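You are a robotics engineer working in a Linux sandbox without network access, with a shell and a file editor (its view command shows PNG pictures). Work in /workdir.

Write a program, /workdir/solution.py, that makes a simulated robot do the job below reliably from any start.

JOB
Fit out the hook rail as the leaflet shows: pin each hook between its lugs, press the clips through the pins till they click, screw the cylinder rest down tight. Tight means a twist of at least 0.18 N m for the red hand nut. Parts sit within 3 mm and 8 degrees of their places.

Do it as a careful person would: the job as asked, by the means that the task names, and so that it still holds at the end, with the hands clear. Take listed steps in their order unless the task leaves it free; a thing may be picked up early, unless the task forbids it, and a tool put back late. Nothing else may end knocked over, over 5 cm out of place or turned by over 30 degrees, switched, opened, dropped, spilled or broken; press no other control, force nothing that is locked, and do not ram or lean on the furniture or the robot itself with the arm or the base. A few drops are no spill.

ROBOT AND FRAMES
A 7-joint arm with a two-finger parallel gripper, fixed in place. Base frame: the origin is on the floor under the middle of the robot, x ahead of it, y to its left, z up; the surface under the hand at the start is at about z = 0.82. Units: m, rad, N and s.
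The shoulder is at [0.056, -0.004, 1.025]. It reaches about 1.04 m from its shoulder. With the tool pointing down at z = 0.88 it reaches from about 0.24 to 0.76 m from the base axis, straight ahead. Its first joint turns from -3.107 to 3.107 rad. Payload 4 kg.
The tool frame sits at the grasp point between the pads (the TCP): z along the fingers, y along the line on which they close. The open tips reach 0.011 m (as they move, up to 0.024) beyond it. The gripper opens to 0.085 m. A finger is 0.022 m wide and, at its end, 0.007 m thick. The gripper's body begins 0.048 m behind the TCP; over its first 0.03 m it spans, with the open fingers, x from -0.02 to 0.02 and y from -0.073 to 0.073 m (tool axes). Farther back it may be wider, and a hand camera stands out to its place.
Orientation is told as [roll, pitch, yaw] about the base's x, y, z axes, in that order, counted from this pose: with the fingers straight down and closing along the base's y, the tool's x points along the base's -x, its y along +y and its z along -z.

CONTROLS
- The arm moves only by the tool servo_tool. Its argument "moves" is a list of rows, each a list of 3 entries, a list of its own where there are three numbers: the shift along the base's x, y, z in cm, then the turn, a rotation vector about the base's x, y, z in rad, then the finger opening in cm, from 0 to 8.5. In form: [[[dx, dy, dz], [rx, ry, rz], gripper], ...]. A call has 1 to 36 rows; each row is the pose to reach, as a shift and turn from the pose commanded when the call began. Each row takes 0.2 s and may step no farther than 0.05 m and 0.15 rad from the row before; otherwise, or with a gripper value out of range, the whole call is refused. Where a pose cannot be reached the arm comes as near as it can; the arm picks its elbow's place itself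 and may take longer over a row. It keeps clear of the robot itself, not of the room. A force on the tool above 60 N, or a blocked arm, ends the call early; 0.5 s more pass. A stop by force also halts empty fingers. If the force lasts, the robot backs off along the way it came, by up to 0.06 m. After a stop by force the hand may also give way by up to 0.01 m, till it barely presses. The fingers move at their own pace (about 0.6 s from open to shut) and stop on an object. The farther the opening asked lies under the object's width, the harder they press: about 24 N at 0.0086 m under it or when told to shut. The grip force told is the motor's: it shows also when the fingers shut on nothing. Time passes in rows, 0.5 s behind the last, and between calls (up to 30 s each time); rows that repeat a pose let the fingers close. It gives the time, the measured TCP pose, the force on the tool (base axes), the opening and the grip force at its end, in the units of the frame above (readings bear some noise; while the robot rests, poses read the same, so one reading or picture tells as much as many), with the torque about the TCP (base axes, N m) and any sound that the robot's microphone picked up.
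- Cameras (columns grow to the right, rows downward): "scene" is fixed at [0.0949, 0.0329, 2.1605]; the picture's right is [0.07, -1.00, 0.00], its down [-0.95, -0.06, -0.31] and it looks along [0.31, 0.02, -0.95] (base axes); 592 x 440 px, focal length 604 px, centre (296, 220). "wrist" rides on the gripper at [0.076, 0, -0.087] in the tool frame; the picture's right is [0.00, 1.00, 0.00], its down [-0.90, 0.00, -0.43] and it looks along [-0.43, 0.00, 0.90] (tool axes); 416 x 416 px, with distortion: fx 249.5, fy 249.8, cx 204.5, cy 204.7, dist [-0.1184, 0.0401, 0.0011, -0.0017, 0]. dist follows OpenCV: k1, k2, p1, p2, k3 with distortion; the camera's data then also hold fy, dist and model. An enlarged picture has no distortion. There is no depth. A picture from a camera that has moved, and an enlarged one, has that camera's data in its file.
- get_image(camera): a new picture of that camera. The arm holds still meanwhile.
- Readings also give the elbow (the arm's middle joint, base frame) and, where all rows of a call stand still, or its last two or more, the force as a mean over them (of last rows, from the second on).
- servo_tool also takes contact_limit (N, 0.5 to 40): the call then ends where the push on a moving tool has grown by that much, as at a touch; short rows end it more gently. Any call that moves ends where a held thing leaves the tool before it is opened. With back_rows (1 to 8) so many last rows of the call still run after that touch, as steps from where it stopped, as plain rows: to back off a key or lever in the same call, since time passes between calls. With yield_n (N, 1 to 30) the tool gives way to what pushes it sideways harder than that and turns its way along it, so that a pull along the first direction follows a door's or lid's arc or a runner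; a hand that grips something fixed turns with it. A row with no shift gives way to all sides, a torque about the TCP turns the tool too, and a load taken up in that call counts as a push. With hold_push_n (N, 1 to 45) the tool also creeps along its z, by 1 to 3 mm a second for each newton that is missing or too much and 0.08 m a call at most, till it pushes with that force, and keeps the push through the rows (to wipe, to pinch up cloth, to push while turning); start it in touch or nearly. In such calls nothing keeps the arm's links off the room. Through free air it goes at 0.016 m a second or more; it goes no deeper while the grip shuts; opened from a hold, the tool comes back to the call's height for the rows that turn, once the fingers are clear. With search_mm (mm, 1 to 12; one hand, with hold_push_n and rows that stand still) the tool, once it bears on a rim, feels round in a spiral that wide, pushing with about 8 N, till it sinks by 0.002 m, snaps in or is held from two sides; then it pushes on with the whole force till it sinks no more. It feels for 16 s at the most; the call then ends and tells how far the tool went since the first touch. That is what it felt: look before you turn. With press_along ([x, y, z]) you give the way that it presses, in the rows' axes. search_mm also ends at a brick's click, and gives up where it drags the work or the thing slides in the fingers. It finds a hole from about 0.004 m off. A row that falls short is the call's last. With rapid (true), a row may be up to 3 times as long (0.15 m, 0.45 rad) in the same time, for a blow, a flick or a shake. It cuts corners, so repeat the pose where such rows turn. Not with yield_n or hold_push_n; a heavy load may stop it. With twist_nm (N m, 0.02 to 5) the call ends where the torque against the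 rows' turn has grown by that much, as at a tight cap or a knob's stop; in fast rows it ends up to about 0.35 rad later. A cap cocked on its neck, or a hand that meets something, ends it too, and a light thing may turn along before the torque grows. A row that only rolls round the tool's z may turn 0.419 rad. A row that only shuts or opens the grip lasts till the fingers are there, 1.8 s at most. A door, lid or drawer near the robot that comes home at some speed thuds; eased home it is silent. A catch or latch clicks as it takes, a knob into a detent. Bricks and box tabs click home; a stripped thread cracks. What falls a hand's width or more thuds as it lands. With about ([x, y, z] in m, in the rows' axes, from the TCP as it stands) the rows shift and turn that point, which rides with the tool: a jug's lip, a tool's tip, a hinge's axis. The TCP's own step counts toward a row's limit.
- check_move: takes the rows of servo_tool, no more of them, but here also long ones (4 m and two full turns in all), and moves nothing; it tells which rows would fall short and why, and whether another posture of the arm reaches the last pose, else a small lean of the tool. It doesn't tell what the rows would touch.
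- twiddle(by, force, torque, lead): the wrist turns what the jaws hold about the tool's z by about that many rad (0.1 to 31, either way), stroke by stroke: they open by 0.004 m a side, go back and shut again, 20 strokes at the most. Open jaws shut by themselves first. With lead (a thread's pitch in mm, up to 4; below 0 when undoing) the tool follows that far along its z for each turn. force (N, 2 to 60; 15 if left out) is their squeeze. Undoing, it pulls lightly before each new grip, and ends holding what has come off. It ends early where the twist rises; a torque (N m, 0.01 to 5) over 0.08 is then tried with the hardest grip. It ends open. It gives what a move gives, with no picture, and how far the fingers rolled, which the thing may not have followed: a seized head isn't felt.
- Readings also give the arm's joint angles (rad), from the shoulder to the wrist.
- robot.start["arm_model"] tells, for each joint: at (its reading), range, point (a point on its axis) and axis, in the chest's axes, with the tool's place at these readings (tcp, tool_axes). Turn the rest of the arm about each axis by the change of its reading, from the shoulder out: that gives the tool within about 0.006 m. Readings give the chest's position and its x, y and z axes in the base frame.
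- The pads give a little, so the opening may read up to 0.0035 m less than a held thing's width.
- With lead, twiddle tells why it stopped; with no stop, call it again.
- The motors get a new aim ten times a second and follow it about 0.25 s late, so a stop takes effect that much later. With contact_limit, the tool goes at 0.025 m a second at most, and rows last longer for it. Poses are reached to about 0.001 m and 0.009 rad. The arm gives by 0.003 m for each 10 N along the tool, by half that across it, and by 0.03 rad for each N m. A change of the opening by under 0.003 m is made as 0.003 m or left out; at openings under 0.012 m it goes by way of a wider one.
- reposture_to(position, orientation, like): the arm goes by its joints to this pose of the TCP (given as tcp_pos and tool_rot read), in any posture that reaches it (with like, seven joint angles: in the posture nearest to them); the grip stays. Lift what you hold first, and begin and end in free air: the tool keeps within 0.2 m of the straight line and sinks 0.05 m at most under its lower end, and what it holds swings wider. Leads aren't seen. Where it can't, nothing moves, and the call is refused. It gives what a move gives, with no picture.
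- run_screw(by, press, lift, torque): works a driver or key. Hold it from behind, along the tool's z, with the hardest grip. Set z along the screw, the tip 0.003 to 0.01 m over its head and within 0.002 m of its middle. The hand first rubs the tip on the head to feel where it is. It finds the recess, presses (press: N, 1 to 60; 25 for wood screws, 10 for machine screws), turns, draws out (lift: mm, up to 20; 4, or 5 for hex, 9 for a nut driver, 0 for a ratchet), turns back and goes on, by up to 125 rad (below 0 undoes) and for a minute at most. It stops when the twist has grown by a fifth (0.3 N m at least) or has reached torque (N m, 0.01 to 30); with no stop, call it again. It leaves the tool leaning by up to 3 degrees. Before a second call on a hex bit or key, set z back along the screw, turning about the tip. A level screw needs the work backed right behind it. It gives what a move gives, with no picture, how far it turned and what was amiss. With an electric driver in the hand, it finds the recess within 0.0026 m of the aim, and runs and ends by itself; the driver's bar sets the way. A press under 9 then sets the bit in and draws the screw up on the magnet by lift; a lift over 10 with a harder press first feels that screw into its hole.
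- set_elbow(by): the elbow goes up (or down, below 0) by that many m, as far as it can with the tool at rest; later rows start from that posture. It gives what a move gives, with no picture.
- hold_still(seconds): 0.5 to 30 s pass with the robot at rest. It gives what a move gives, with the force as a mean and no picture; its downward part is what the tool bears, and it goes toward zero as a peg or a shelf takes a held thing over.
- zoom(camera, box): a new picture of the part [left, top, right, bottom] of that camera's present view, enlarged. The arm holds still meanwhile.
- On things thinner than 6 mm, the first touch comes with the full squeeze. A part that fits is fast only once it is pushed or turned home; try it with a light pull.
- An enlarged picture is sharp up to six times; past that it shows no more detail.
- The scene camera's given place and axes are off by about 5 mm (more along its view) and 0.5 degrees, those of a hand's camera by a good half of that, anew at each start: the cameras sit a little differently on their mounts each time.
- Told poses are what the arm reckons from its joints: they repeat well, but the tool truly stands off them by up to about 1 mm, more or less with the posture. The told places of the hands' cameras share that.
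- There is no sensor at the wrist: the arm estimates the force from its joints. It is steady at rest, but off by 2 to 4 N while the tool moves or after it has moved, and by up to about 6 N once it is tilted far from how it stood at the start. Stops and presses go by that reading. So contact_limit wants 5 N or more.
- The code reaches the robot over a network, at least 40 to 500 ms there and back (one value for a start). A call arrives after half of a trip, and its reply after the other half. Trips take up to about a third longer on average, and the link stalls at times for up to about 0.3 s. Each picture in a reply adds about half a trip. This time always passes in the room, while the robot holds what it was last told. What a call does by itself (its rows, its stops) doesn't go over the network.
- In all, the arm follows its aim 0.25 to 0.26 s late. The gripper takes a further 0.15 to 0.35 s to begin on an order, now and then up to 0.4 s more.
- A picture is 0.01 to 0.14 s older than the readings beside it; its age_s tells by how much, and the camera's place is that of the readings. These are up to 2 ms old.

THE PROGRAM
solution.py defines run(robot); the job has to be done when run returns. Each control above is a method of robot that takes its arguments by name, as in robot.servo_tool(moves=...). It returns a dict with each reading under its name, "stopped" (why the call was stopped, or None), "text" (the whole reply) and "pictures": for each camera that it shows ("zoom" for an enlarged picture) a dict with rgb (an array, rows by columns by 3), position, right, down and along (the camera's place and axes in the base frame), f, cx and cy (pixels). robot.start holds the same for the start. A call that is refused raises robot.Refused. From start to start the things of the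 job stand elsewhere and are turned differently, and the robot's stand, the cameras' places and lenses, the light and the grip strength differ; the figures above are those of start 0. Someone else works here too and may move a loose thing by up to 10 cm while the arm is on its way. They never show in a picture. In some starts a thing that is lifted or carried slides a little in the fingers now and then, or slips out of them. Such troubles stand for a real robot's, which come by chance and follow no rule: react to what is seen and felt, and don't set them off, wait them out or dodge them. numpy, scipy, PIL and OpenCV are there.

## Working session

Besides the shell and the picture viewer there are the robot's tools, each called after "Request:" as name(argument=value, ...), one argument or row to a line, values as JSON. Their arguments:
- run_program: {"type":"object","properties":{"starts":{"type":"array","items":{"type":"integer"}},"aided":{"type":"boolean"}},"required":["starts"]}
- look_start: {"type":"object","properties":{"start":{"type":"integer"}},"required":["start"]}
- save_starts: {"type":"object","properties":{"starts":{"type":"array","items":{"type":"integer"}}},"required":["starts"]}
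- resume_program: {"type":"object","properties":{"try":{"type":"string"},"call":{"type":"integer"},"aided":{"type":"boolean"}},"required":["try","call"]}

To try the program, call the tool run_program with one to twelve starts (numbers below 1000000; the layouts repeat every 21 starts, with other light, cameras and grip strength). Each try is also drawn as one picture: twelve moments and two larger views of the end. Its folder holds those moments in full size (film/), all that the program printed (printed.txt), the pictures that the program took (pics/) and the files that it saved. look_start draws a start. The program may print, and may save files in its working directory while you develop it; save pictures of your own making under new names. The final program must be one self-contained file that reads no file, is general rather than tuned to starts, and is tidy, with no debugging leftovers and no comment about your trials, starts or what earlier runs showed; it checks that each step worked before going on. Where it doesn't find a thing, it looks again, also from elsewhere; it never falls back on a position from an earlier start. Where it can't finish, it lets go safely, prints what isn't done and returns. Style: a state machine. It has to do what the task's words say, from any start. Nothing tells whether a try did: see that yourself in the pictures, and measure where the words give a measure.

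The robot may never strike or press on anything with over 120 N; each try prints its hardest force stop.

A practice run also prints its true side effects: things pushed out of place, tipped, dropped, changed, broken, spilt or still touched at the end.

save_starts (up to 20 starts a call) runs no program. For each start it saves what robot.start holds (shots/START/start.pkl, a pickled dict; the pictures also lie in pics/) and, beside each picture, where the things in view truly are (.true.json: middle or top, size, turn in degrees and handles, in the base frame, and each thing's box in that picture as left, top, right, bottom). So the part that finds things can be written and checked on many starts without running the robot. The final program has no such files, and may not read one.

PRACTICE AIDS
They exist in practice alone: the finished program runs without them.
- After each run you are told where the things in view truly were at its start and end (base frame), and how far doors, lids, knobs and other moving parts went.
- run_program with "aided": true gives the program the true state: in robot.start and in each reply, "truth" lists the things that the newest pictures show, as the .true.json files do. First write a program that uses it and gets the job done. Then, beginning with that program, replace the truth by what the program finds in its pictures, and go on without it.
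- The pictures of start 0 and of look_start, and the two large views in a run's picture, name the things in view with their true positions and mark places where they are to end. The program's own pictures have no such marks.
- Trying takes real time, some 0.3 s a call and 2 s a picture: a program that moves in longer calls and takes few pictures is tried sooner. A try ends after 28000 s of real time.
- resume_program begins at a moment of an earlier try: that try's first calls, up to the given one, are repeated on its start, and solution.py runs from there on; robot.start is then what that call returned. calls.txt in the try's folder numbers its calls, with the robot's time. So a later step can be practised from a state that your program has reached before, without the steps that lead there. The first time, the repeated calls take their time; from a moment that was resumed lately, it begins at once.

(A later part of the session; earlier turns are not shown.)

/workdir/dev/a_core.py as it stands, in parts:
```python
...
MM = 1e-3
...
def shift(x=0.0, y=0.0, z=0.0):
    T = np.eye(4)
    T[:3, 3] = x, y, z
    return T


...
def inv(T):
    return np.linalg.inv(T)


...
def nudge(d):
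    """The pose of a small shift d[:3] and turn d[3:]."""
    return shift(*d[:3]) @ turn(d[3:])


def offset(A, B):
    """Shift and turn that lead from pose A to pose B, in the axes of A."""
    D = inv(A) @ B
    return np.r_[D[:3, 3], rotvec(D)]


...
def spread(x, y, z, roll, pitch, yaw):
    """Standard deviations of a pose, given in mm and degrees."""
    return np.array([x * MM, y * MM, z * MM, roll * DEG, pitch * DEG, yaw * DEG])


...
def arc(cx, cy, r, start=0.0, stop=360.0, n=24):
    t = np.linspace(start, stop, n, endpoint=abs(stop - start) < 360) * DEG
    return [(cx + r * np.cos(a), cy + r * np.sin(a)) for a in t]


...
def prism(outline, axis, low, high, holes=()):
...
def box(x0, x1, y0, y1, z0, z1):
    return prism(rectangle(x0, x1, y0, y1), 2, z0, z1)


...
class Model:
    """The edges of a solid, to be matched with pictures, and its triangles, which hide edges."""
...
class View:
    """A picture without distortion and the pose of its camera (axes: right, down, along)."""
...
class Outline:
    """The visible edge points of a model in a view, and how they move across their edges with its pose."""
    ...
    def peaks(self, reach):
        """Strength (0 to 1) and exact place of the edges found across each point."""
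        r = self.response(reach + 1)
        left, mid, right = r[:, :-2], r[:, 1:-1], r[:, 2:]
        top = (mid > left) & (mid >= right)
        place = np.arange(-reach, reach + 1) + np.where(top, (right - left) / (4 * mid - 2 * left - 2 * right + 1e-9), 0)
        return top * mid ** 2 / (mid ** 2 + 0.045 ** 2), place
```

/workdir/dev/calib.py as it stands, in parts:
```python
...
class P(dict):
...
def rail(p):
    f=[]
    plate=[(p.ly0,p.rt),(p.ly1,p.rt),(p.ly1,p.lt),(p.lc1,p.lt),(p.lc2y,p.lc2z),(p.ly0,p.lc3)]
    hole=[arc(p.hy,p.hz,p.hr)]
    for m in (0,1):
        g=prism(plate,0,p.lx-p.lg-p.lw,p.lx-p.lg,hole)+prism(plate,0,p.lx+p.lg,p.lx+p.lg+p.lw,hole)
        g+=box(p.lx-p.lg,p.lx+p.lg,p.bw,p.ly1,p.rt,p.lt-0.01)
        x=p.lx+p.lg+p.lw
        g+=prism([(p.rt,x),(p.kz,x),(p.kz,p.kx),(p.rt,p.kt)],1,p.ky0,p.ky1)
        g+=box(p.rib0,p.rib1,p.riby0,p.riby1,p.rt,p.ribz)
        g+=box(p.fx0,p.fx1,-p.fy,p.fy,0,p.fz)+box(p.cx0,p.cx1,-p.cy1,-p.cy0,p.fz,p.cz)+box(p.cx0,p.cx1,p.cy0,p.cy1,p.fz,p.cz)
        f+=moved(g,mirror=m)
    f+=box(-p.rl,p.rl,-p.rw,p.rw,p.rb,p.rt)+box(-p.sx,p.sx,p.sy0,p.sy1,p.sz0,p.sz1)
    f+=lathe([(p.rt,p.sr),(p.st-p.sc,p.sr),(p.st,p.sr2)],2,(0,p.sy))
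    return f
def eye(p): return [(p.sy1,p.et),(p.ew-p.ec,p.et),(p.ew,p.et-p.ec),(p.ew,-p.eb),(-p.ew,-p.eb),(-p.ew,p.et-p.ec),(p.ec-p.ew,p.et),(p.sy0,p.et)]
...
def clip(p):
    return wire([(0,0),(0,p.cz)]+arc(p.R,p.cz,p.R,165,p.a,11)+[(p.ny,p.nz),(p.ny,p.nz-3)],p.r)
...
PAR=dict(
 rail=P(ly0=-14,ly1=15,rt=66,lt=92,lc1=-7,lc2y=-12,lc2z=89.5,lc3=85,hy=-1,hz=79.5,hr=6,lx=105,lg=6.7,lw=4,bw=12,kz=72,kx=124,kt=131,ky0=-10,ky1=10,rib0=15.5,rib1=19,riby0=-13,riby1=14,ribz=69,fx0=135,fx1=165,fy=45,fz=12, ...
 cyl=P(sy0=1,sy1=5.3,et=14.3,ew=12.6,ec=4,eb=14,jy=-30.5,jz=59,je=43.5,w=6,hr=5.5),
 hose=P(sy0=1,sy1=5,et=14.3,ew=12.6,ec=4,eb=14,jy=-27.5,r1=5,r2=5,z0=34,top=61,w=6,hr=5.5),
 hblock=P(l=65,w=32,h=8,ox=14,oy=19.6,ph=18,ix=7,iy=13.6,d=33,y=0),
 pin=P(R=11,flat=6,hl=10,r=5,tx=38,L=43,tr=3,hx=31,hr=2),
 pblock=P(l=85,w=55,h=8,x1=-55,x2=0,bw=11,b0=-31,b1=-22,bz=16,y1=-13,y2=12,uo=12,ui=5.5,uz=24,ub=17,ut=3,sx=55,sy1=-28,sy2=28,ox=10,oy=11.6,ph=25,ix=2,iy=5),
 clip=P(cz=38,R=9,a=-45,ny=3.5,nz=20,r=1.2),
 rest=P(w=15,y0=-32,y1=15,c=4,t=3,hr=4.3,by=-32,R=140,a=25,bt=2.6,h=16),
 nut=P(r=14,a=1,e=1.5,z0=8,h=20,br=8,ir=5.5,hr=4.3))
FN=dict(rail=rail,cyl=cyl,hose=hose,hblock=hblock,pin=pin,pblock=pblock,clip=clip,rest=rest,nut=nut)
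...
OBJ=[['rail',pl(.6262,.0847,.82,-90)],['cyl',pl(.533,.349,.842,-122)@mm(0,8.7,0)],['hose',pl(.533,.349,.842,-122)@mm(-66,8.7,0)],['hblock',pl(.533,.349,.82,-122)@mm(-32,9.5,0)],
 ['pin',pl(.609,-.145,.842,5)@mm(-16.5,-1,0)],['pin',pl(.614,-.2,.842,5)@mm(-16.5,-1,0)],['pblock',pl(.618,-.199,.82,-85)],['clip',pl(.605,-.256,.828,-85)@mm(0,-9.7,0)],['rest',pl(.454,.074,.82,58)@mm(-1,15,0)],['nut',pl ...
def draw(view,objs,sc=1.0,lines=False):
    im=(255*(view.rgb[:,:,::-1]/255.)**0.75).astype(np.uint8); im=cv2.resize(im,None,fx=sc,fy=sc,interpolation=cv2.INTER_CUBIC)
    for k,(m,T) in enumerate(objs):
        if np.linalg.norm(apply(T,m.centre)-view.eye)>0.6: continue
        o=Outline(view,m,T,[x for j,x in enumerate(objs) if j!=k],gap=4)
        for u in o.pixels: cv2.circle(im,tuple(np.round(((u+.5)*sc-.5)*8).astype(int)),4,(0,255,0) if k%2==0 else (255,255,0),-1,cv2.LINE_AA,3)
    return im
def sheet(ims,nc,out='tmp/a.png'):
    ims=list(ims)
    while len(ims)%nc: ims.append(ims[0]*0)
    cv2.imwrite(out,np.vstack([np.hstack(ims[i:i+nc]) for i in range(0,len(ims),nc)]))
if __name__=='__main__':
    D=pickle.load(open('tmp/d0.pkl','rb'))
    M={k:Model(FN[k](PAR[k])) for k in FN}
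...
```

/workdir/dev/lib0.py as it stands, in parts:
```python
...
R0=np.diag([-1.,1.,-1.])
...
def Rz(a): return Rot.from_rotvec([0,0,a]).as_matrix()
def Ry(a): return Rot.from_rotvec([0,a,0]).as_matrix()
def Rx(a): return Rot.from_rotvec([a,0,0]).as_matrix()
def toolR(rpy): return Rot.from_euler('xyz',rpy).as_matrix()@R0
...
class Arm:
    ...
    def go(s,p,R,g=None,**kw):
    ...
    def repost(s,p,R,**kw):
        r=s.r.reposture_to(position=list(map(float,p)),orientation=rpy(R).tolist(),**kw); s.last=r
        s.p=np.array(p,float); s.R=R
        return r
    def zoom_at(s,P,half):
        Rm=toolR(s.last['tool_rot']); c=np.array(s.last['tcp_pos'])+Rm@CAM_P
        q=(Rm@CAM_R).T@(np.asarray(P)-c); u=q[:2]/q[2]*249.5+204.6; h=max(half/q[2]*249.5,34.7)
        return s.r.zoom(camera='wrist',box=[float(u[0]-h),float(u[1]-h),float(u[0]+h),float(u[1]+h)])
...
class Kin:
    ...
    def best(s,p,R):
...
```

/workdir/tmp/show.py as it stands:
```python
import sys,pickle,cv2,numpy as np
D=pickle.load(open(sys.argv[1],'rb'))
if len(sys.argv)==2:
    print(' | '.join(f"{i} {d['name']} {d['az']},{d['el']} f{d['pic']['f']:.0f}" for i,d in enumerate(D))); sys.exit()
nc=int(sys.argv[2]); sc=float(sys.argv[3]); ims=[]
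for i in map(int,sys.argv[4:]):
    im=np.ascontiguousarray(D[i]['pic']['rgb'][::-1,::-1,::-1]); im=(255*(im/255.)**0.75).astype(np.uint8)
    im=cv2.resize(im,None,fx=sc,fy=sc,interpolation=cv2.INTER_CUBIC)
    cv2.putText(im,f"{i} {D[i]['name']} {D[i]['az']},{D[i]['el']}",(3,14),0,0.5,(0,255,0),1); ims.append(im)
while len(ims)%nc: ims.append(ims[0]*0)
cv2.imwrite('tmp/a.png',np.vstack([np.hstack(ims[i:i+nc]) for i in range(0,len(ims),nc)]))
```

View /workdir/tmp/a.png

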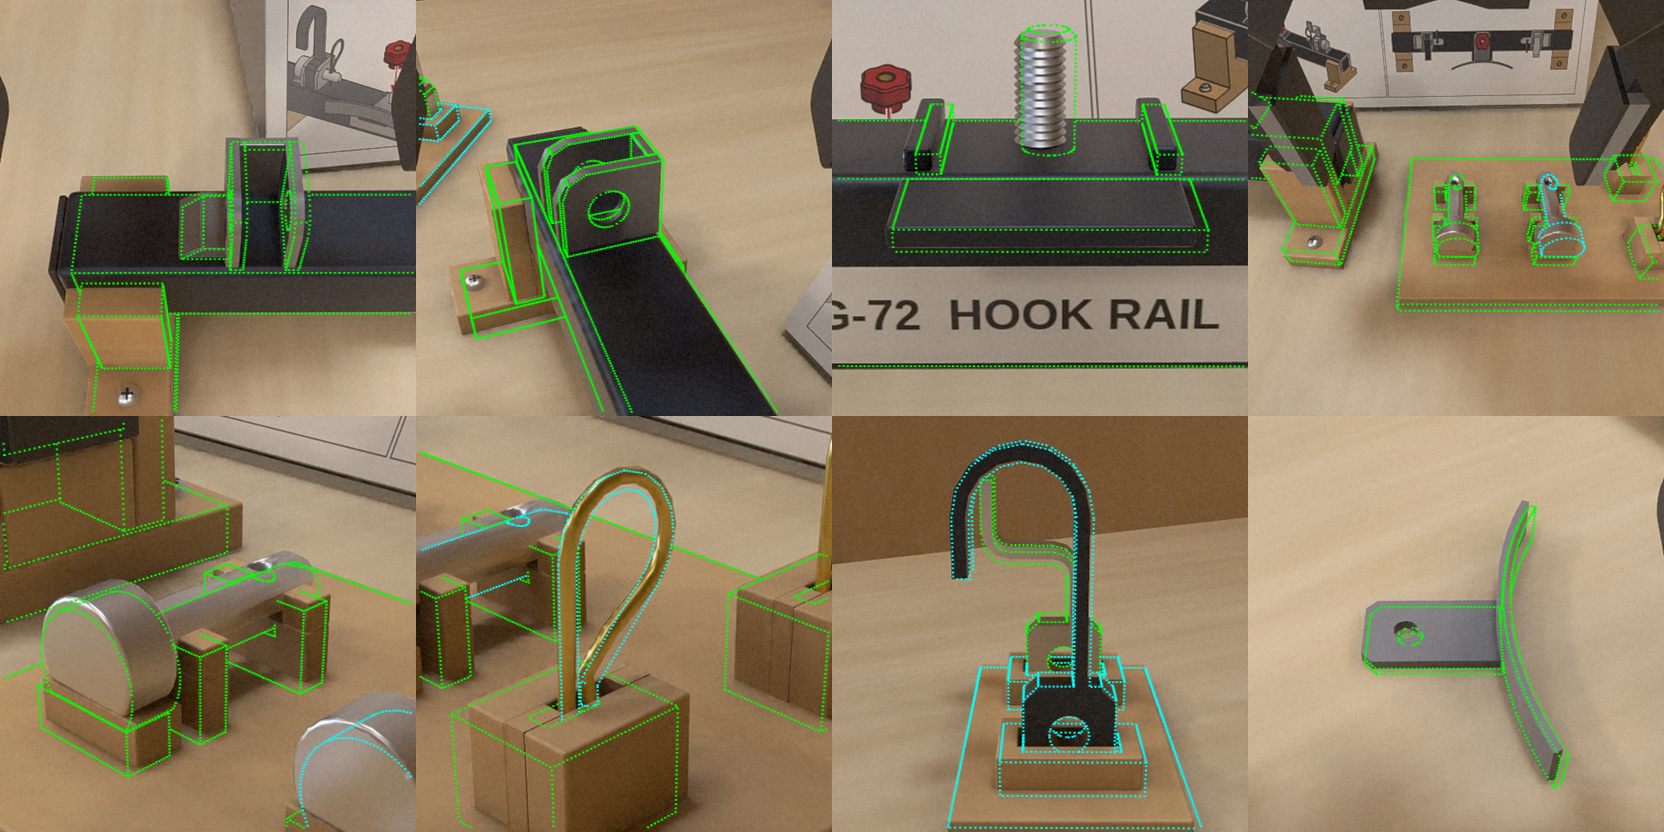

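```bash
cd /workdir; python3 - <<'E'
s=open('dev/calib.py').read()
s=s.replace("f+=box(-p.rl,p.rl,-p.rw,p.rw,p.rb,p.rt)+","f+=prism(arc(p.rw-p.rr,p.rt-p.rr,p.rr,0,90,4)+arc(p.rr-p.rw,p.rt-p.rr,p.rr,90,180,4)+arc(p.rr-p.rw,p.rb+p.rr,p.rr,180,270,4)+arc(p.rw-p.rr,p.rb+p.rr,p.rr,270,360,4),0,-p.rl,p.rl)+")
s=s.replace("rl=165,","rl=168,rr=2,").replace("R=140,a=25,","R=150,a=23.5,").replace("clip=P(cz=38,R=9,a=-45,ny=3.5,nz=20,r=1.2)","clip=P(cz=38,R=9,a=-40,ny=3.5,nz=20,r=1.2)").replace("ox=10,oy=11.6,ph=25,ix=2,iy=5","ox=10,oy=13,ph=25,ix=2,iy=7").replace("sx=55,sy1=-28,sy2=28","sx=55,sy1=-31,sy2=25")
open('dev/calib.py','w').write(s)
E
cat > dev/ba.py <<'E'
exec(open('dev/calib.py').read().split("if __name__")[0])
import os
def edge_index(m,local):
    d=m.b-m.a; L=(d*d).sum(1)
    t=np.clip((local@d.T-(m.a*d).sum(1))/L,0,1)
    e=((local[:,None]-m.a[None]-t[...,None]*d[None])**2).sum(2); i=e.argmin(1)
    return i,t[np.arange(len(i)),i]
def bundle(views,groups,OBJ,PAR,osig,use,sched,mount=np.eye(4),psig=1.0,fixed=(),gs=(.4,.03),ms=(4,.5)):
    ng=max(groups)+1; G=[np.eye(4) for _ in range(ng)]
    kinds=sorted({k for k,_ in OBJ}); pidx={}; n=7+6*ng+6*len(OBJ)
    for k in kinds:
        for q in PAR[k]:
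            if (k,q) not in fixed and k not in fixed: pidx[k,q]=n; n+=1
    P0={k:dict(PAR[k]) for k in kinds}; O0=[T.copy() for _,T in OBJ]; fs=0; f0=[v.f for v in views]
    for sig in sched:
        M={k:Model(FN[k](PAR[k])) for k in kinds}; dM={}
        for k,q in pidx:
            p=P(PAR[k]); p[q]+=0.05; m=Model(FN[k](p))
            dM[k,q]=((m.a-M[k].a)/0.05,(m.b-M[k].b)/0.05) if m.a.shape==M[k].a.shape else (M[k].a*0,M[k].a*0)
        H=np.zeros((n,n)); g=np.zeros(n); stat={}
        for vi,v in enumerate(views):
            v.pose=v.told@mount@G[groups[vi]]; v.f=f0[vi]*(1+fs)
            objs=[(M[k],T) for k,T in OBJ]
            for oi,(k,T) in enumerate(OBJ):
                if not use(vi,oi): continue
                o=Outline(v,M[k],T,[x for j,x in enumerate(objs) if j!=oi and use(vi,j)])
                if len(o)<5: continue
                s=max(sig*MM/o.scale,0.8); st,plc=o.peaks(int(3*s)+1)
                w=st*np.exp(-.5*(plc/s)**2); b=w.argmax(1); r=plc[np.arange(len(o)),b]; w=w.max(1)/(1+(r/s)**2)
                stat.setdefault(k,[]).append((w.sum(),(w*r*r).sum(),len(o)))
                J=np.zeros((len(o),n)); gc=o.gradient@v.pose[:3,:3]; q=(o.points-v.eye)@v.pose[:3,:3]
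                Jc=-np.c_[gc,np.cross(q,gc)]; J[:,:6]=Jc; J[:,7+6*groups[vi]:13+6*groups[vi]]=Jc
                J[:,6]=((o.pixels-v.centre)*o.normal).sum(1)
                J[:,7+6*ng+6*oi:13+6*ng+6*oi]=o.jacobian
                i,t=edge_index(M[k],o.local)
                for q_ in PAR[k]:
                    if (k,q_) in pidx: da,db=dM[k,q_]; J[:,pidx[k,q_]]=((da[i]*(1-t[:,None])+db[i]*t[:,None])*o.jacobian[:,:3]).sum(1)
                w=w/(s*s*6); H+=J.T@(J*w[:,None]); g+=J.T@(w*r)
        S=np.r_[spread(*[ms[0]]*3,*[ms[1]]*3),1e-5,np.tile(spread(*[gs[0]]*3,*[gs[1]]*3),ng),np.concatenate(osig),np.full(len(pidx),psig)]
        x=np.r_[offset(np.eye(4),mount),fs,np.concatenate([offset(np.eye(4),A) for A in G]),np.concatenate([offset(a,b[1]) for a,b in zip(O0,OBJ)]),[PAR[k][q]-P0[k][q] for k,q in pidx]]
        d=np.linalg.solve(H+np.diag(S**-2.),g-x/S**2)
        mount=mount@nudge(d[:6]); fs+=d[6]; G=[A@nudge(d[7+6*j:13+6*j]) for j,A in enumerate(G)]
        for oi in range(len(OBJ)): OBJ[oi][1]=OBJ[oi][1]@nudge(d[7+6*ng+6*oi:13+6*ng+6*oi])
        for (k,q),j in pidx.items(): PAR[k][q]+=d[j]
    print(sig,{k:(round(sum(a for a,b,c in s)/sum(c for a,b,c in s),2),round((sum(b for a,b,c in s)/sum(a for a,b,c in s))**.5,2)) for k,s in stat.items()})
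    U=spread(1,1,1,1,1,1); C=np.sqrt(np.diag(np.linalg.inv(H+np.diag(S**-2.))))
    print('mount',offset(np.eye(4),mount)/U,'fs',fs,'group std',np.std([offset(np.eye(4),A)/U for A in G],0))
    for k,T in OBJ: print(k,T[:3,3]*1000,Rotation.from_matrix(T[:3,:3]).as_euler('xyz',degrees=True))
    for k in kinds:
        if k not in fixed: print(k,' '.join(f"{q}={x:.2f}"+('?' if (k,q) in pidx and C[pidx[k,q]]>.3 else '') for q,x in PAR[k].items()))
    for vi,v in enumerate(views): v.pose=v.told@mount@G[groups[vi]]
    return mount,G
if __name__=='__main__':
    D=pickle.load(open('tmp/d0.pkl','rb')); views=[View(d['pic']) for d in D]
    keys=[(d['name'],d['az'],d['el']) for d in D]; uk=list(dict.fromkeys(keys)); groups=[uk.index(k) for k in keys]
    rel=dict(lugL=['rail'],lugR=['rail'],stud=['rail'],pin=['pin','pblock','clip'],clip=['clip','pblock','pin'],hook=['cyl','hose','hblock'],rest=['rest'],nut=['nut'])
    flat=spread(3,3,.3,.01,.01,2); osig=[flat if k in('rail','hblock','pblock','rest','nut') else spread(3,3,3,2,2,2) for k,_ in OBJ]
    mount,G=bundle(views,groups,OBJ,PAR,osig,lambda vi,oi:OBJ[oi][0] in rel[D[vi]['name']],[1.5,1.5,1.2,1,1,.8,.7,.6,.5,.4,.3,.3,.2,.2,.15,.15],fixed=[('rail','sy'),('hblock','y')])
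    pickle.dump((mount,G,OBJ,{k:dict(v) for k,v in PAR.items()},[v.pose for v in views]),open('tmp/ba.pkl','wb'))
    objs=[(Model(FN[k](PAR[k])),T) for k,T in OBJ]
    sheet([draw(views[i],objs)[::-1,::-1] for i in (6,7,14,33,35,39,47,61)],4)
E
time python3 dev/ba.py
```

```text
0.15 {'rail': (np.float64(0.61), np.float64(0.45)), 'pin': (np.float64(0.27), np.float64(0.51)), 'pblock': (np.float64(0.41), np.float64(0.38)), 'clip': (np.float64(0.49), np.float64(0.52)), 'cyl': (np.float64(0.71), np.float64(0.27)), 'hose': (np.float64(0.7), np.float64(0.27)), 'hblock': (np.float64(0.57), np.float64(0.35)), 'rest': (np.float64(0.79), np.float64(0.18)), 'nut': (np.float64(0.57), np.float64(0.5))}
mount [-1.52 -0.92 -2.93  0.2   0.06  0.25] fs -1.0110455094032812e-07 group std [0.29 0.18 0.15 0.01 0.01 0.01]
rail [625.8   84.38 819.86] [  0.    -0.01 -90.03]
cyl [541.25 343.43 840.65] [   0.03   -0.08 -122.39]
hose [576.47 399.13 840.58] [  -0.15   -0.15 -122.22]
hblock [558.83 371.35 820.16] [   0.01   -0.   -122.35]
pin [ 593.4  -147.42  841.35] [0.85 1.03 4.57]
pin [ 597.84 -202.3   841.71] [0.09 1.11 4.41]
pblock [ 618.18 -200.09  820.05] [ -0.    -0.   -85.23]
clip [ 595.53 -257.06  827.48] [ -0.87   0.59 -85.27]
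rest [440.73  81.99 819.93] [ 0.    0.   58.28]
nut [ 466.61 -159.48  819.9 ] [ -0.    0.  -23.3]
clip cz=37.94? R=9.44 a=-39.98? ny=3.81 nz=20.00? r=1.17
cyl sy0=1.09 sy1=4.94 et=12.86 ew=12.95 ec=4.01 eb=14.00? jy=-30.85 jz=59.88 je=43.95 w=5.90 hr=5.57
hblock l=64.85 w=31.93 h=6.93 ox=14.83 oy=19.98 ph=17.10 ix=7.30 iy=14.30 d=32.93 y=0.00
hose sy0=1.92 sy1=5.97 et=12.94 ew=13.02 ec=4.07 eb=14.00? jy=-28.10 r1=6.05 r2=6.09 z0=35.85 top=61.81 w=6.01 hr=5.47
nut r=14.15 a=1.02 e=1.70 z0=8.20 h=19.95 br=8.31 ir=5.36 hr=4.24
pblock l=84.78 w=54.76 h=7.29 x1=-54.93 x2=-0.19 bw=11.63 b0=-30.17 b1=-21.33 bz=16.10 y1=-12.42 y2=13.24 uo=11.84 ui=5.55 uz=23.76 ub=16.92? ut=2.92 sx=55.00 sy1=-30.97 sy2=25.31 ox=9.87 oy=12.53 ph=24.51 ix=1.93 iy=6.06
pin R=11.25 flat=5.53 hl=9.78 r=4.77 tx=37.75? L=43.09 tr=2.79 hx=31.50 hr=1.42
rail ly0=-14.45 ly1=16.56 rt=65.93 lt=91.01 lc1=-6.12 lc2y=-11.45 lc2z=88.58 lc3=83.11 hy=-0.02 hz=79.06 hr=5.55 lx=104.87 lg=6.91 lw=4.14 bw=13.56 kz=71.44 kx=124.02 kt=130.98 ky0=-10.99 ky1=10.85 rib0=15.84 rib1=19.56 riby0=-13.73 riby1=13.79 ribz=69.06 fx0=135.90 fx1=167.64 fy=49.71 fz=11.51 cx0=135.83 cx1=165.21 cy0=16.19 cy1=28.75 cz=57.45 rl=168.86 rr=2.94 rw=16.70 rb=34.13 sx=19.92 sy0=-35.69 sy1=-16.34 sz0=62.92 sz1=65.64 sr=4.03 st=82.87 sc=1.44 sr2=2.92 sy=0.00
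rest w=15.01 y0=-32.85 y1=15.01 c=4.03 t=3.79 hr=4.16 by=-32.37 R=150.31? a=23.68 bt=3.08 h=15.78
real	1m10.810s
user	1m44.994s
sys	0m1.425s
```

View /workdir/tmp/a.png

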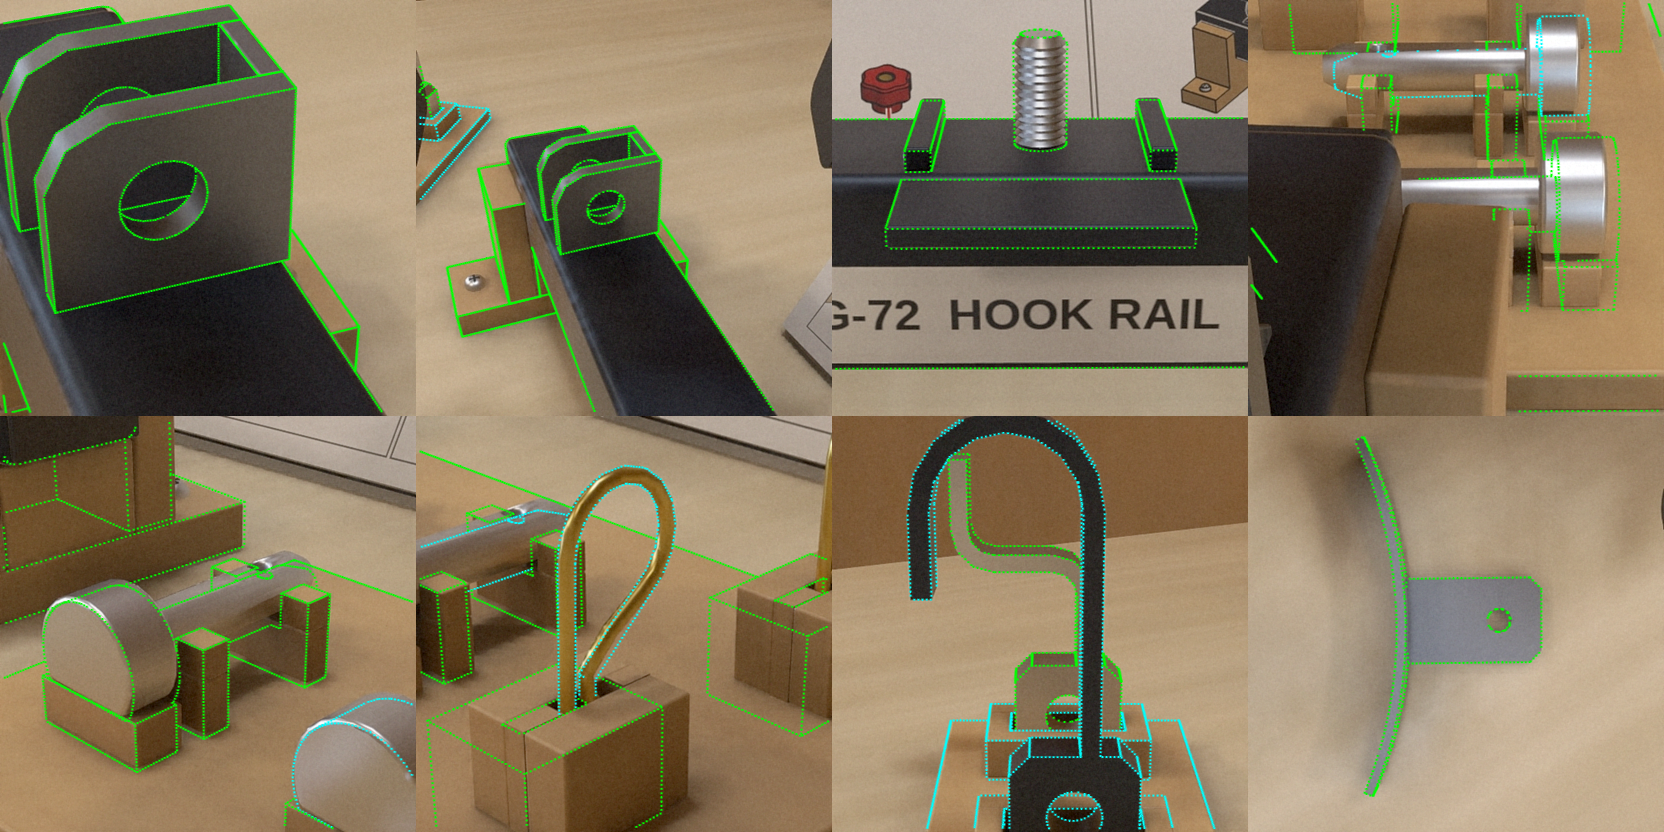

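```bash
cd /workdir; cat > dev/e3.py <<'E'
def run(robot):
    a=Arm(robot); K=Kin(robot.start); D=np.radians; data=[]
    def rec(name,z): data.append(dict(name=name,az=0,el=round(a.last['opening']*1000,1),pic=z['pictures']['zoom'],tcp=a.last['tcp_pos'],rot=a.last['tool_rot'],w=a.last['opening'],q=a.last['joint angles']))
    def wz(name,off,h):
        rec(name,a.zoom_at(np.array(a.last['tcp_pos'])+toolR(a.last['tool_rot'])@np.array(off),h))
    def sz(name,P,h):
        p=robot.start['pictures']['scene']; d=np.array(P)-p['position']; z=d@p['along']; u=d@p['right']/z*p['f']+p['cx']; v=d@p['down']/z*p['f']+p['cy']; h=h/z*p['f']
        rec(name,robot.zoom(camera='scene',box=[float(u-h*1.345),float(v-h),float(u+h*1.345),float(v+h)]))
    def hop(p,R):
        up=np.array(p,float); up[2]=max(1.0,up[2]); cur=a.p.copy(); cur[2]=max(cur[2],1.0); a.go(cur,a.R)
        a.repost(up,R,like=K.best(up,R).tolist()); a.go(p,R)
    def grip(g): 
        a.go(a.p,a.R,g); a.last=robot.hold_still(seconds=0.5); print('grip',g,a.last['opening'],a.last['finger_force'],a.last['force'])
    hop([0.42,0.25,1.0],Rz(D(200))@R0)
    for g in (8.5,6.5,4.5,3,2,1.2,0.5,0):
        grip(g); wz('fing',[0,0,0],g/200+0.022)
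    for roll in (90,180):
        R=Rx(D(roll))@Ry(D(-90))@R0; P=np.array([0.62,0.03,1.3]); hop(P,R)
        for g in (8.5,2.2,0.2):
            grip(g); sz('grip',P-[0.07,0,0],0.11)
    sz('grip',P-[0.18,0,0],0.22)
    # clip
    grip(2); F=Rz(D(-85.27)); c=np.array([.59553,-.25706,.8275])+F@np.array([0,0.0094,0.0])
    R=Rz(D(5))@R0; hop(c+[0,0,0.037+0.021],R); wz('clip',[0,0,0.03],0.03); grip(0); wz('clip',[0,0,0.03],0.03)
    a.go(a.p+[0,0,0.04],R); wz('clip',[0,0,0.035],0.03); a.go(a.p-[0,0,0.04],R); grip(3.5); a.go(a.p+[0,0,0.05],R)
    R=Rz(D(95))@R0; hop(c+[0,0,0.034+0.021],R); wz('clip',[0,0,0.03],0.03); grip(1.6); wz('clip',[0,0,0.03],0.03)
    a.go(a.p+[0,0,0.04],R); wz('clip',[0,0,0.035],0.025); a.go(a.p-[0,0,0.04],R); grip(3.5); a.go(a.p+[0,0,0.05],R)
    # pin
    F=Rz(D(4.57)); c=np.array([.5934,-.1474,.8415]); R=F@R0
    hop(c+F@np.array([-0.012,0,0.020]),R); wz('pin',[-0.02,0,0.02],0.03); grip(1.2); wz('pin',[-0.02,0,0.02],0.03)
    a.go(a.p+[0,0,0.04],R); wz('pin',[-0.02,0,0.02],0.03); a.go(a.p-[0,0,0.04],R); grip(3.5); a.go(a.p+[0,0,0.05],R)
    # hook
    F=Rz(D(-122.39)); c=np.array([.54125,.34343,.8406]); R=F@Rz(D(90))@R0; grip(2.6)
    hop(c+F@np.array([0,-0.008,0.05+0.021]),R); grip(0); wz('hook',[0,0,0.04],0.055)
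    a.go(a.p+[0,0,0.04],R); wz('hook',[0,0,0.04],0.055); a.go(a.p-[0,0,0.04],R); grip(2.6); a.go(a.p+[0,0,0.06],R)
    pickle.dump(data,open('data.pkl','wb'))
E
cat dev/lib0.py dev/e3.py > solution.py
```

```text
(no output)
```

Request:
run_program(
  starts=[0],
  aided=true,
)

```text
start 0: the program crashed; ended at 15 s after 6 calls; force stops 0; side effects: none; picture: runs/006_start0/film.png
truly, at the start (base frame, m): cylinder hook middle [0.533, 0.349, 0.873], turned -122.0 degrees; clevis pin middle [0.609, -0.145, 0.845], turned 5.0 degrees; hose hook middle [0.569, 0.404, 0.865], turned -122.0 degrees; clevis pin middle [0.614, -0.2, 0.845], turned 5.0 degrees; cylinder rest middle [0.454, 0.074, 0.828], turned 58.0 degrees; hitch clip middle [0.605, -0.256, 0.852], turned -85.0 degrees; hitch clip middle [0.661, -0.251, 0.852], turned -85.0 degrees; red hand nut middle [0.466, -0.159, 0.83], turned -23.0 degrees; pin block middle [0.618, -0.199, 0.832], turned -85.0 degrees; leaflet middle [0.816, -0.02, 0.953], turned -84.0 degrees
truly, at the end (base frame, m): cylinder hook middle [0.533, 0.349, 0.873], turned -122.0 degrees; clevis pin middle [0.609, -0.145, 0.845], turned 5.0 degrees; clevis pin middle [0.614, -0.2, 0.845], turned 5.0 degrees; cylinder rest middle [0.454, 0.074, 0.828], turned 58.0 degrees; red hand nut middle [0.466, -0.159, 0.83], turned -23.0 degrees; hook block middle [0.558, 0.372, 0.829], turned -122.0 degrees
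grip 8.5 0.0852 0.0 [0.0, -1.4, -0.9]
Traceback (most recent call last):
  File "solution.py", line 90, in run
    grip(g); wz('fing',[0,0,0],g/200+0.022)
             ~~^^^^^^^^^^^^^^^^^^^^^^^^^^^^
  File "solution.py", line 79, in wz
    rec(name,a.zoom_at(np.array(a.last['tcp_pos'])+toolR(a.last['tool_rot'])@np.array(off),h))
             ~~~~~~~~~^^^^^^^^^^^^^^^^^^^^^^^^^^^^^^^^^^^^^^^^^^^^^^^^^^^^^^^^^^^^^^^^^^^^^^^
  File "solution.py", line 35, in zoom_at
    return s.r.zoom(camera='wrist',box=[float(u[0]-h),float(u[1]-h),float(u[0]+h),float(u[1]+h)])
           ~~~~~~~~^^^^^^^^^^^^^^^^^^^^^^^^^^^^^^^^^^^^^^^^^^^^^^^^^^^^^^^^^^^^^^^^^^^^^^^^^^^^^^
Refused: 419.14605408651437 is not a number from 0 to 416
```

```bash
cd /workdir; sed -i 's/h=max(half\/q\[2\]\*249.5,34.7)/h=min(207,max(half\/q[2]*249.5,34.7)); u=np.clip(u,h+.01,415.99-h)/' dev/lib0.py; sed -i 's/; h=h\/z\*p\[.f.\]$/; h=h\/z*p["f"]; v=np.clip(v,h+.01,439.9-h)/' dev/e3.py; cat dev/lib0.py dev/e3.py > solution.py
```

```text
(no output)
```

Request:
run_program(
  starts=[0],
  aided=true,
)

```text
start 0: the program ran to its end; ended at 187 s after 107 calls; force stops 0; side effects: none; picture: runs/007_start0/film.png
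truly, at the start (base frame, m): cylinder hook middle [0.533, 0.349, 0.873], turned -122.0 degrees; clevis pin middle [0.609, -0.145, 0.845], turned 5.0 degrees; hose hook middle [0.569, 0.404, 0.865], turned -122.0 degrees; clevis pin middle [0.614, -0.2, 0.845], turned 5.0 degrees; cylinder rest middle [0.454, 0.074, 0.828], turned 58.0 degrees; hitch clip middle [0.605, -0.256, 0.852], turned -85.0 degrees; hitch clip middle [0.661, -0.251, 0.852], turned -85.0 degrees; red hand nut middle [0.466, -0.159, 0.83], turned -23.0 degrees; pin block middle [0.618, -0.199, 0.832], turned -85.0 degrees; leaflet middle [0.816, -0.02, 0.953], turned -84.0 degrees
truly, at the end (base frame, m): cylinder hook middle [0.533, 0.348, 0.873], turned -122.0 degrees; clevis pin middle [0.609, -0.146, 0.845], turned 5.0 degrees; hose hook middle [0.569, 0.404, 0.865], turned -122.0 degrees; clevis pin middle [0.614, -0.201, 0.845], turned 5.0 degrees; cylinder rest middle [0.454, 0.074, 0.828], turned 58.0 degrees; hitch clip middle [0.66, -0.252, 0.852], turned -85.0 degrees; red hand nut middle [0.466, -0.159, 0.83], turned -23.0 degrees; hook block middle [0.558, 0.372, 0.829], turned -122.0 degrees
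grip 8.5 0.0852 0.0 [0.0, -2.2, -0.8]
grip 6.5 0.0653 0.0 [0.0, -2.2, -0.8]
grip 4.5 0.0452 0.0 [-0.1, -2.2, -0.8]
grip 3 0.03 0.1 [0.0, -2.2, -0.8]
grip 2 0.02 0.0 [0.0, -2.3, -0.8]
grip 1.2 0.012 0.0 [0.0, -2.3, -0.8]
grip 0.5 0.0044 0.1 [0.0, -2.3, -0.8]
grip 0 0.0 19.5 [0.0, -2.2, -0.8]
grip 8.5 0.0852 0.0 [-1.7, -1.6, 0.1]
grip 2.2 0.022 0.0 [-1.8, -1.5, 0.0]
grip 0.2 0.002 0.0 [-1.8, -1.6, 0.0]
solution.py:85: UserWarning: Gimbal lock detected. Setting third angle to zero since it is not possible to uniquely determine all angles.
  a.repost(up,R,like=K.best(up,R).tolist()); a.go(p,R)
grip 8.5 0.0852 0.1 [-1.0, 0.3, -0.6]
grip 2.2 0.0224 0.1 [-1.0, 0.3, -0.7]
grip 0.2 0.0012 0.1 [-1.0, 0.2, -0.6]
grip 2 0.02 0.0 [-1.0, 0.3, -0.6]
grip 0 0.0023 18.9 [-0.7, -1.4, -1.0]
grip 3.5 0.0348 0.0 [1.1, -1.4, -0.4]
grip 1.6 0.0212 18.2 [0.9, -1.7, 0.5]
go: t: 129.7
tcp_pos: [0.6049, -0.2583, 0.8945]
tool_rot: [-0.007, 0.003, 1.653]
force: [-4.6, -0.4, 19.9]
torque: [-0.04, 0.24, 0.05]
opening: 0.0216
finger_force: 19.5
joint angles: [-0.424, 0.815, 0.044, 1.11, -0.033, 1.21, -1.023]
elbow: [0.3371, -0.1311, 1.3129]
joints allow a turn about the tool's z of: [2.443, -4.538]
chest position: [-0.0005, 0.0002, 1.025]
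chest axes: [[1.0, 0.0, 0.0005], [0.0, 1.0, -0.0002], [-0.0005, 0.0002, 1.0]]
grip 3.5 0.0352 0.1 [0.6, -1.4, -0.9]
go: t: 135.2
tcp_pos: [0.6048, -0.2565, 0.9323]
tool_rot: [0.003, -0.005, 1.662]
force: [-0.3, -1.8, 0.1]
torque: [0.23, -0.02, -0.01]
opening: 0.0352
finger_force: 0.1
joint angles: [-0.422, 0.791, 0.045, 1.031, -0.037, 1.325, -1.016]
elbow: [0.3311, -0.1279, 1.3198]
joints allow a turn about the tool's z of: [2.269, -4.538]
chest position: [-0.0, 0.0, 1.025]
chest axes: [[1.0, 0.0, 0.0], [0.0, 1.0, 0.0], [0.0, 0.0, 1.0]]
grip 1.2 0.0216 20.3 [-0.5, -1.4, -0.9]
grip 3.5 0.0348 0.0 [-0.1, -0.2, -1.2]
grip 2.6 0.0256 0.1 [-0.2, -0.1, -0.6]
grip 0 0.012 24.3 [1.6, -0.8, 0.1]
grip 2.6 0.0264 0.1 [-0.2, -0.9, -0.1]
```

```bash
cd /workdir; cp runs/007_start0/data.pkl tmp/d1.pkl; python3 tmp/show.py tmp/d1.pkl;  python3 tmp/show.py tmp/d1.pkl 3 0.9 8 9 10 11 12 14; cp tmp/a.png tmp/b.png; python3 tmp/show.py tmp/d1.pkl 4 0.9 0 4 7 16 17 18 20 21 22 23 24 25
```

```text
0 fing 0,85.2 f329 | 1 fing 0,65.3 f393 | 2 fing 0,45.2 f488 | 3 fing 0,30.0 f594 | 4 fing 0,20.0 f692 | 5 fing 0,12.0 f794 | 6 fing 0,4.4 f911 | 7 fing 0,0.0 f1016 | 8 grip 0,85.2 f1916 | 9 grip 0,22.0 f1916 | 10 grip 0,2.0 f1916 | 11 grip 0,85.2 f1916 | 12 grip 0,22.4 f1916 | 13 grip 0,1.2 f1916 | 14 grip 0,1.2 f925 | 15 clip 0,20.0 f941 | 16 clip 0,2.3 f941 | 17 clip 0,2.3 f974 | 18 clip 0,34.8 f941 | 19 clip 0,21.2 f941 | 20 clip 0,21.2 f1173 | 21 pin 0,35.2 f920 | 22 pin 0,21.6 f920 | 23 pin 0,21.6 f920 | 24 hook 0,12.0 f536 | 25 hook 0,12.0 f536
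```

View /workdir/tmp/b.png

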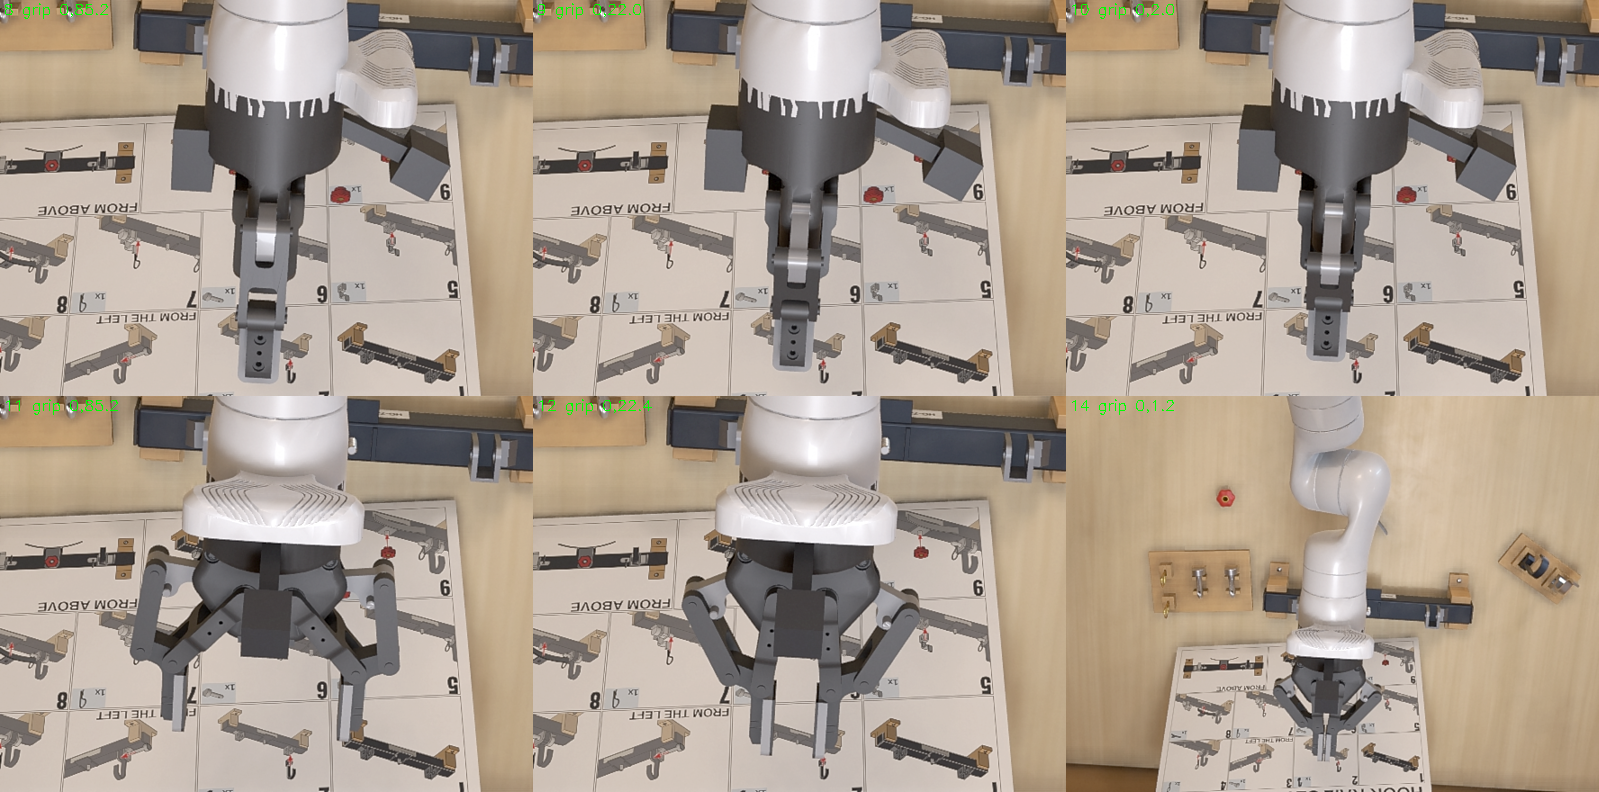

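View /workdir/tmp/a.png

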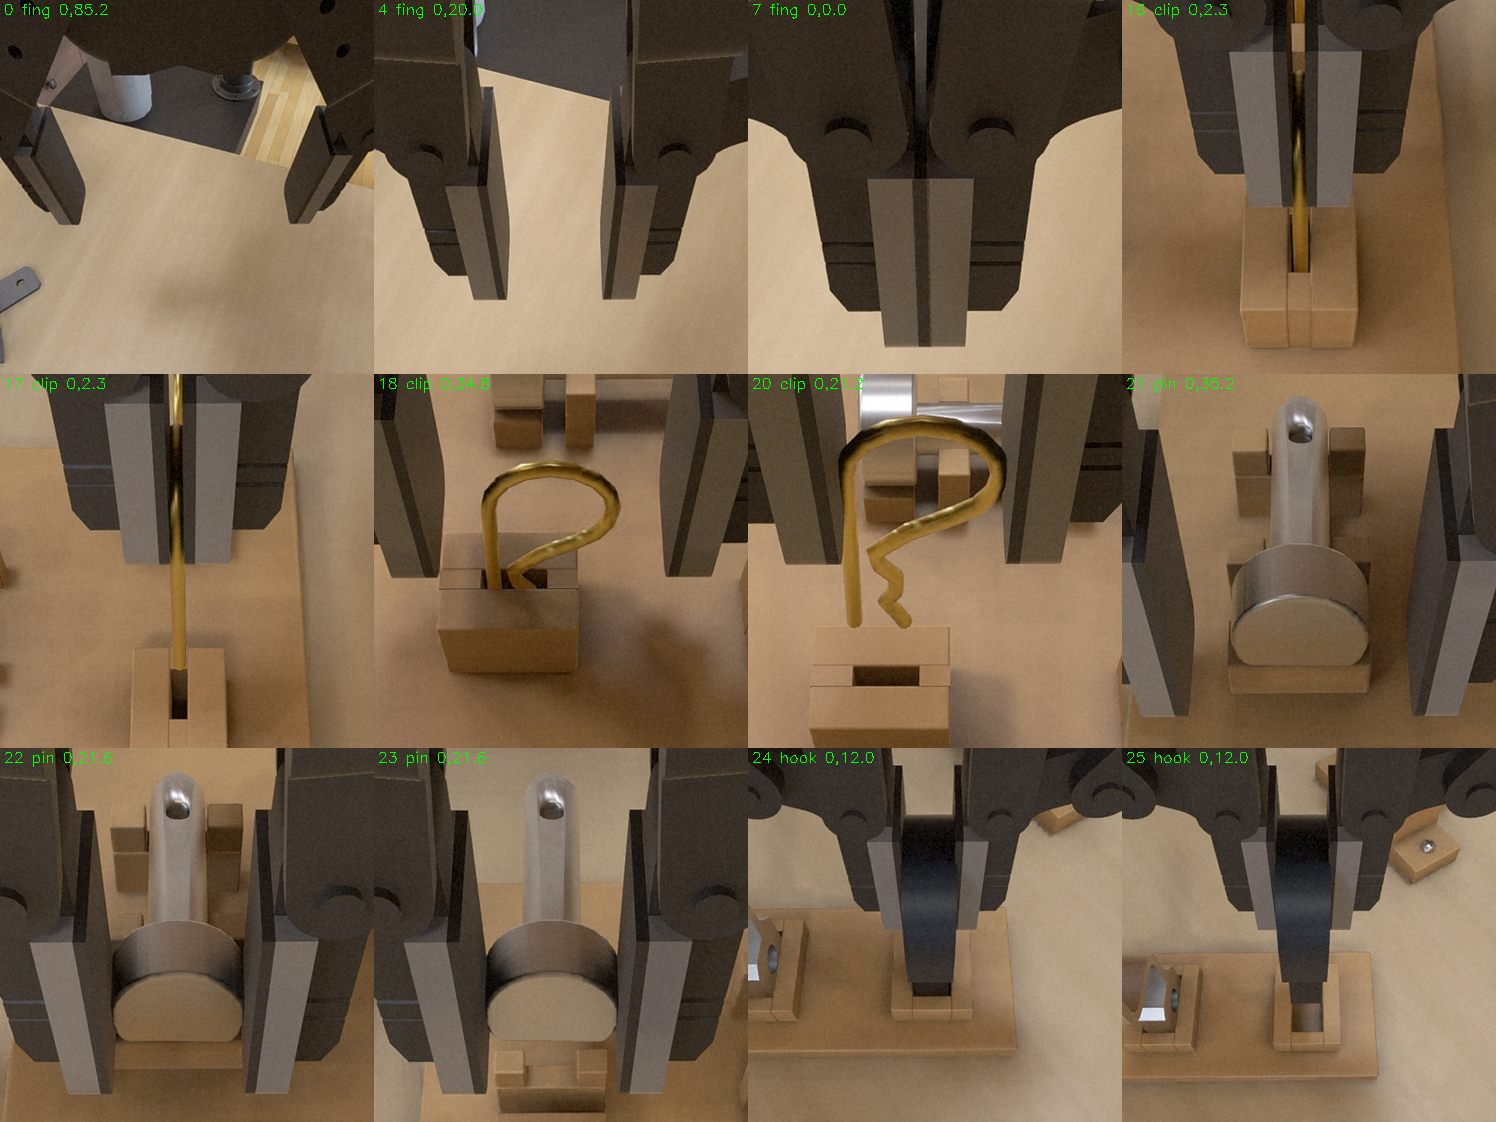

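```bash
cd /workdir; cat > dev/ba2.py <<'E'
exec(open('dev/ba.py').read().split("if __name__")[0])
mount,G,OBJ0,PAR0,_=pickle.load(open('tmp/ba.pkl','rb'))
D=pickle.load(open('tmp/d1.pkl','rb'))
R0=np.diag([-1.,1,-1])
def tool(d):
    T=shift(*d['tcp']); T[:3,:3]=Rotation.from_euler('xyz',d['rot']).as_matrix()@R0; return T
V=[View(d['pic'],mount) for d in D]
C=[inv(tool(D[i]))@V[i].pose for i in list(range(8))+list(range(15,26))]
Cm=shift(*np.mean([c[:3,3] for c in C],0)); Cm[:3,:3]=Rotation.from_matrix([c[:3,:3] for c in C]).mean().as_matrix()
print(Cm[:3,3]*1000,np.std([c[:3,3] for c in C],0)*1000,Rotation.from_matrix(Cm[:3,:3]).as_euler('ZYX',degrees=True)); print(Cm[:3,:3])
def onp(i,ax,val,pts,sc=0.9):
    v=V[i]; v.pose=Cm; out=[]
    for u,w in pts:
        d=v.ray([415-(u%374+.5)/sc+.5,415-(w%374+.5)/sc+.5]); c=v.eye*1000; out.append(c+d*(val-c[ax])/d[ax])
    return np.array(out)
print(onp(7,0,11,[(868,179),(974,179),(885,346),(966,346)]))
print(onp(4,0,11,[(445,185),(485,185),(473,299),(507,299)]))
print(onp(0,0,11,[(62,224),(82,224)]))
print(onp(20,0,0,[(854,622),(847,470),(865,437),(922,424),(978,437),(999,468),(985,500),(930,524),(874,553),(893,573),(896,586),(885,600),(904,621)]))
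def pads(p):
    f=[]
    for s in (-1,1):
        a,b,c,d=[s*(p.w/2+k) for k in (0,p.t0,p.t1,p.t2)]
        f+=box(-p.x,p.x,min(a,b),max(a,b),p.tip-p.l,p.tip)+box(-p.x,p.x,min(b,c),max(b,c),p.tip-p.l,p.tip+1e-2)
    return f
FN['pads']=pads
for i in range(8):
    w=D[i]['w']*1000; v=View(D[i]['pic']); v.told=Cm; tip=11+13*np.sqrt(1-(w/85.2)**2.)*(1-.3*w/85)
    PAR['pads']=P(w=w,t0=1.2,t1=6.5,t2=14,x=11,tip=tip,l=37.5); O=[['pads',np.eye(4)]]
    import io,contextlib
    with contextlib.redirect_stdout(io.StringIO()): bundle([v],[0],O,PAR,[spread(1e-3,.5,1e-3,1e-3,1e-3,1e-3)],lambda a,b:True,[1.5,1,1,.7,.5,.3,.2,.15,.1],gs=(1e-4,1e-4),ms=(1e-4,1e-4),psig=3)
    print(round(w,1),round(O[0][1][1,3]*1000,2),{k:round(float(x),2) for k,x in PAR['pads'].items()})
E
python3 dev/ba2.py
```

```text
Traceback (most recent call last):
  File "/workdir/dev/ba2.py", line 1, in <module>
    exec(open('dev/ba.py').read().split("if __name__")[0])
    ~~~~^^^^^^^^^^^^^^^^^^^^^^^^^^^^^^^^^^^^^^^^^^^^^^^^^^
  File "<string>", line 1
    exec(open('dev/calib.py').read().split("
                                           ^
SyntaxError: unterminated string literal (detected at line 1)
```

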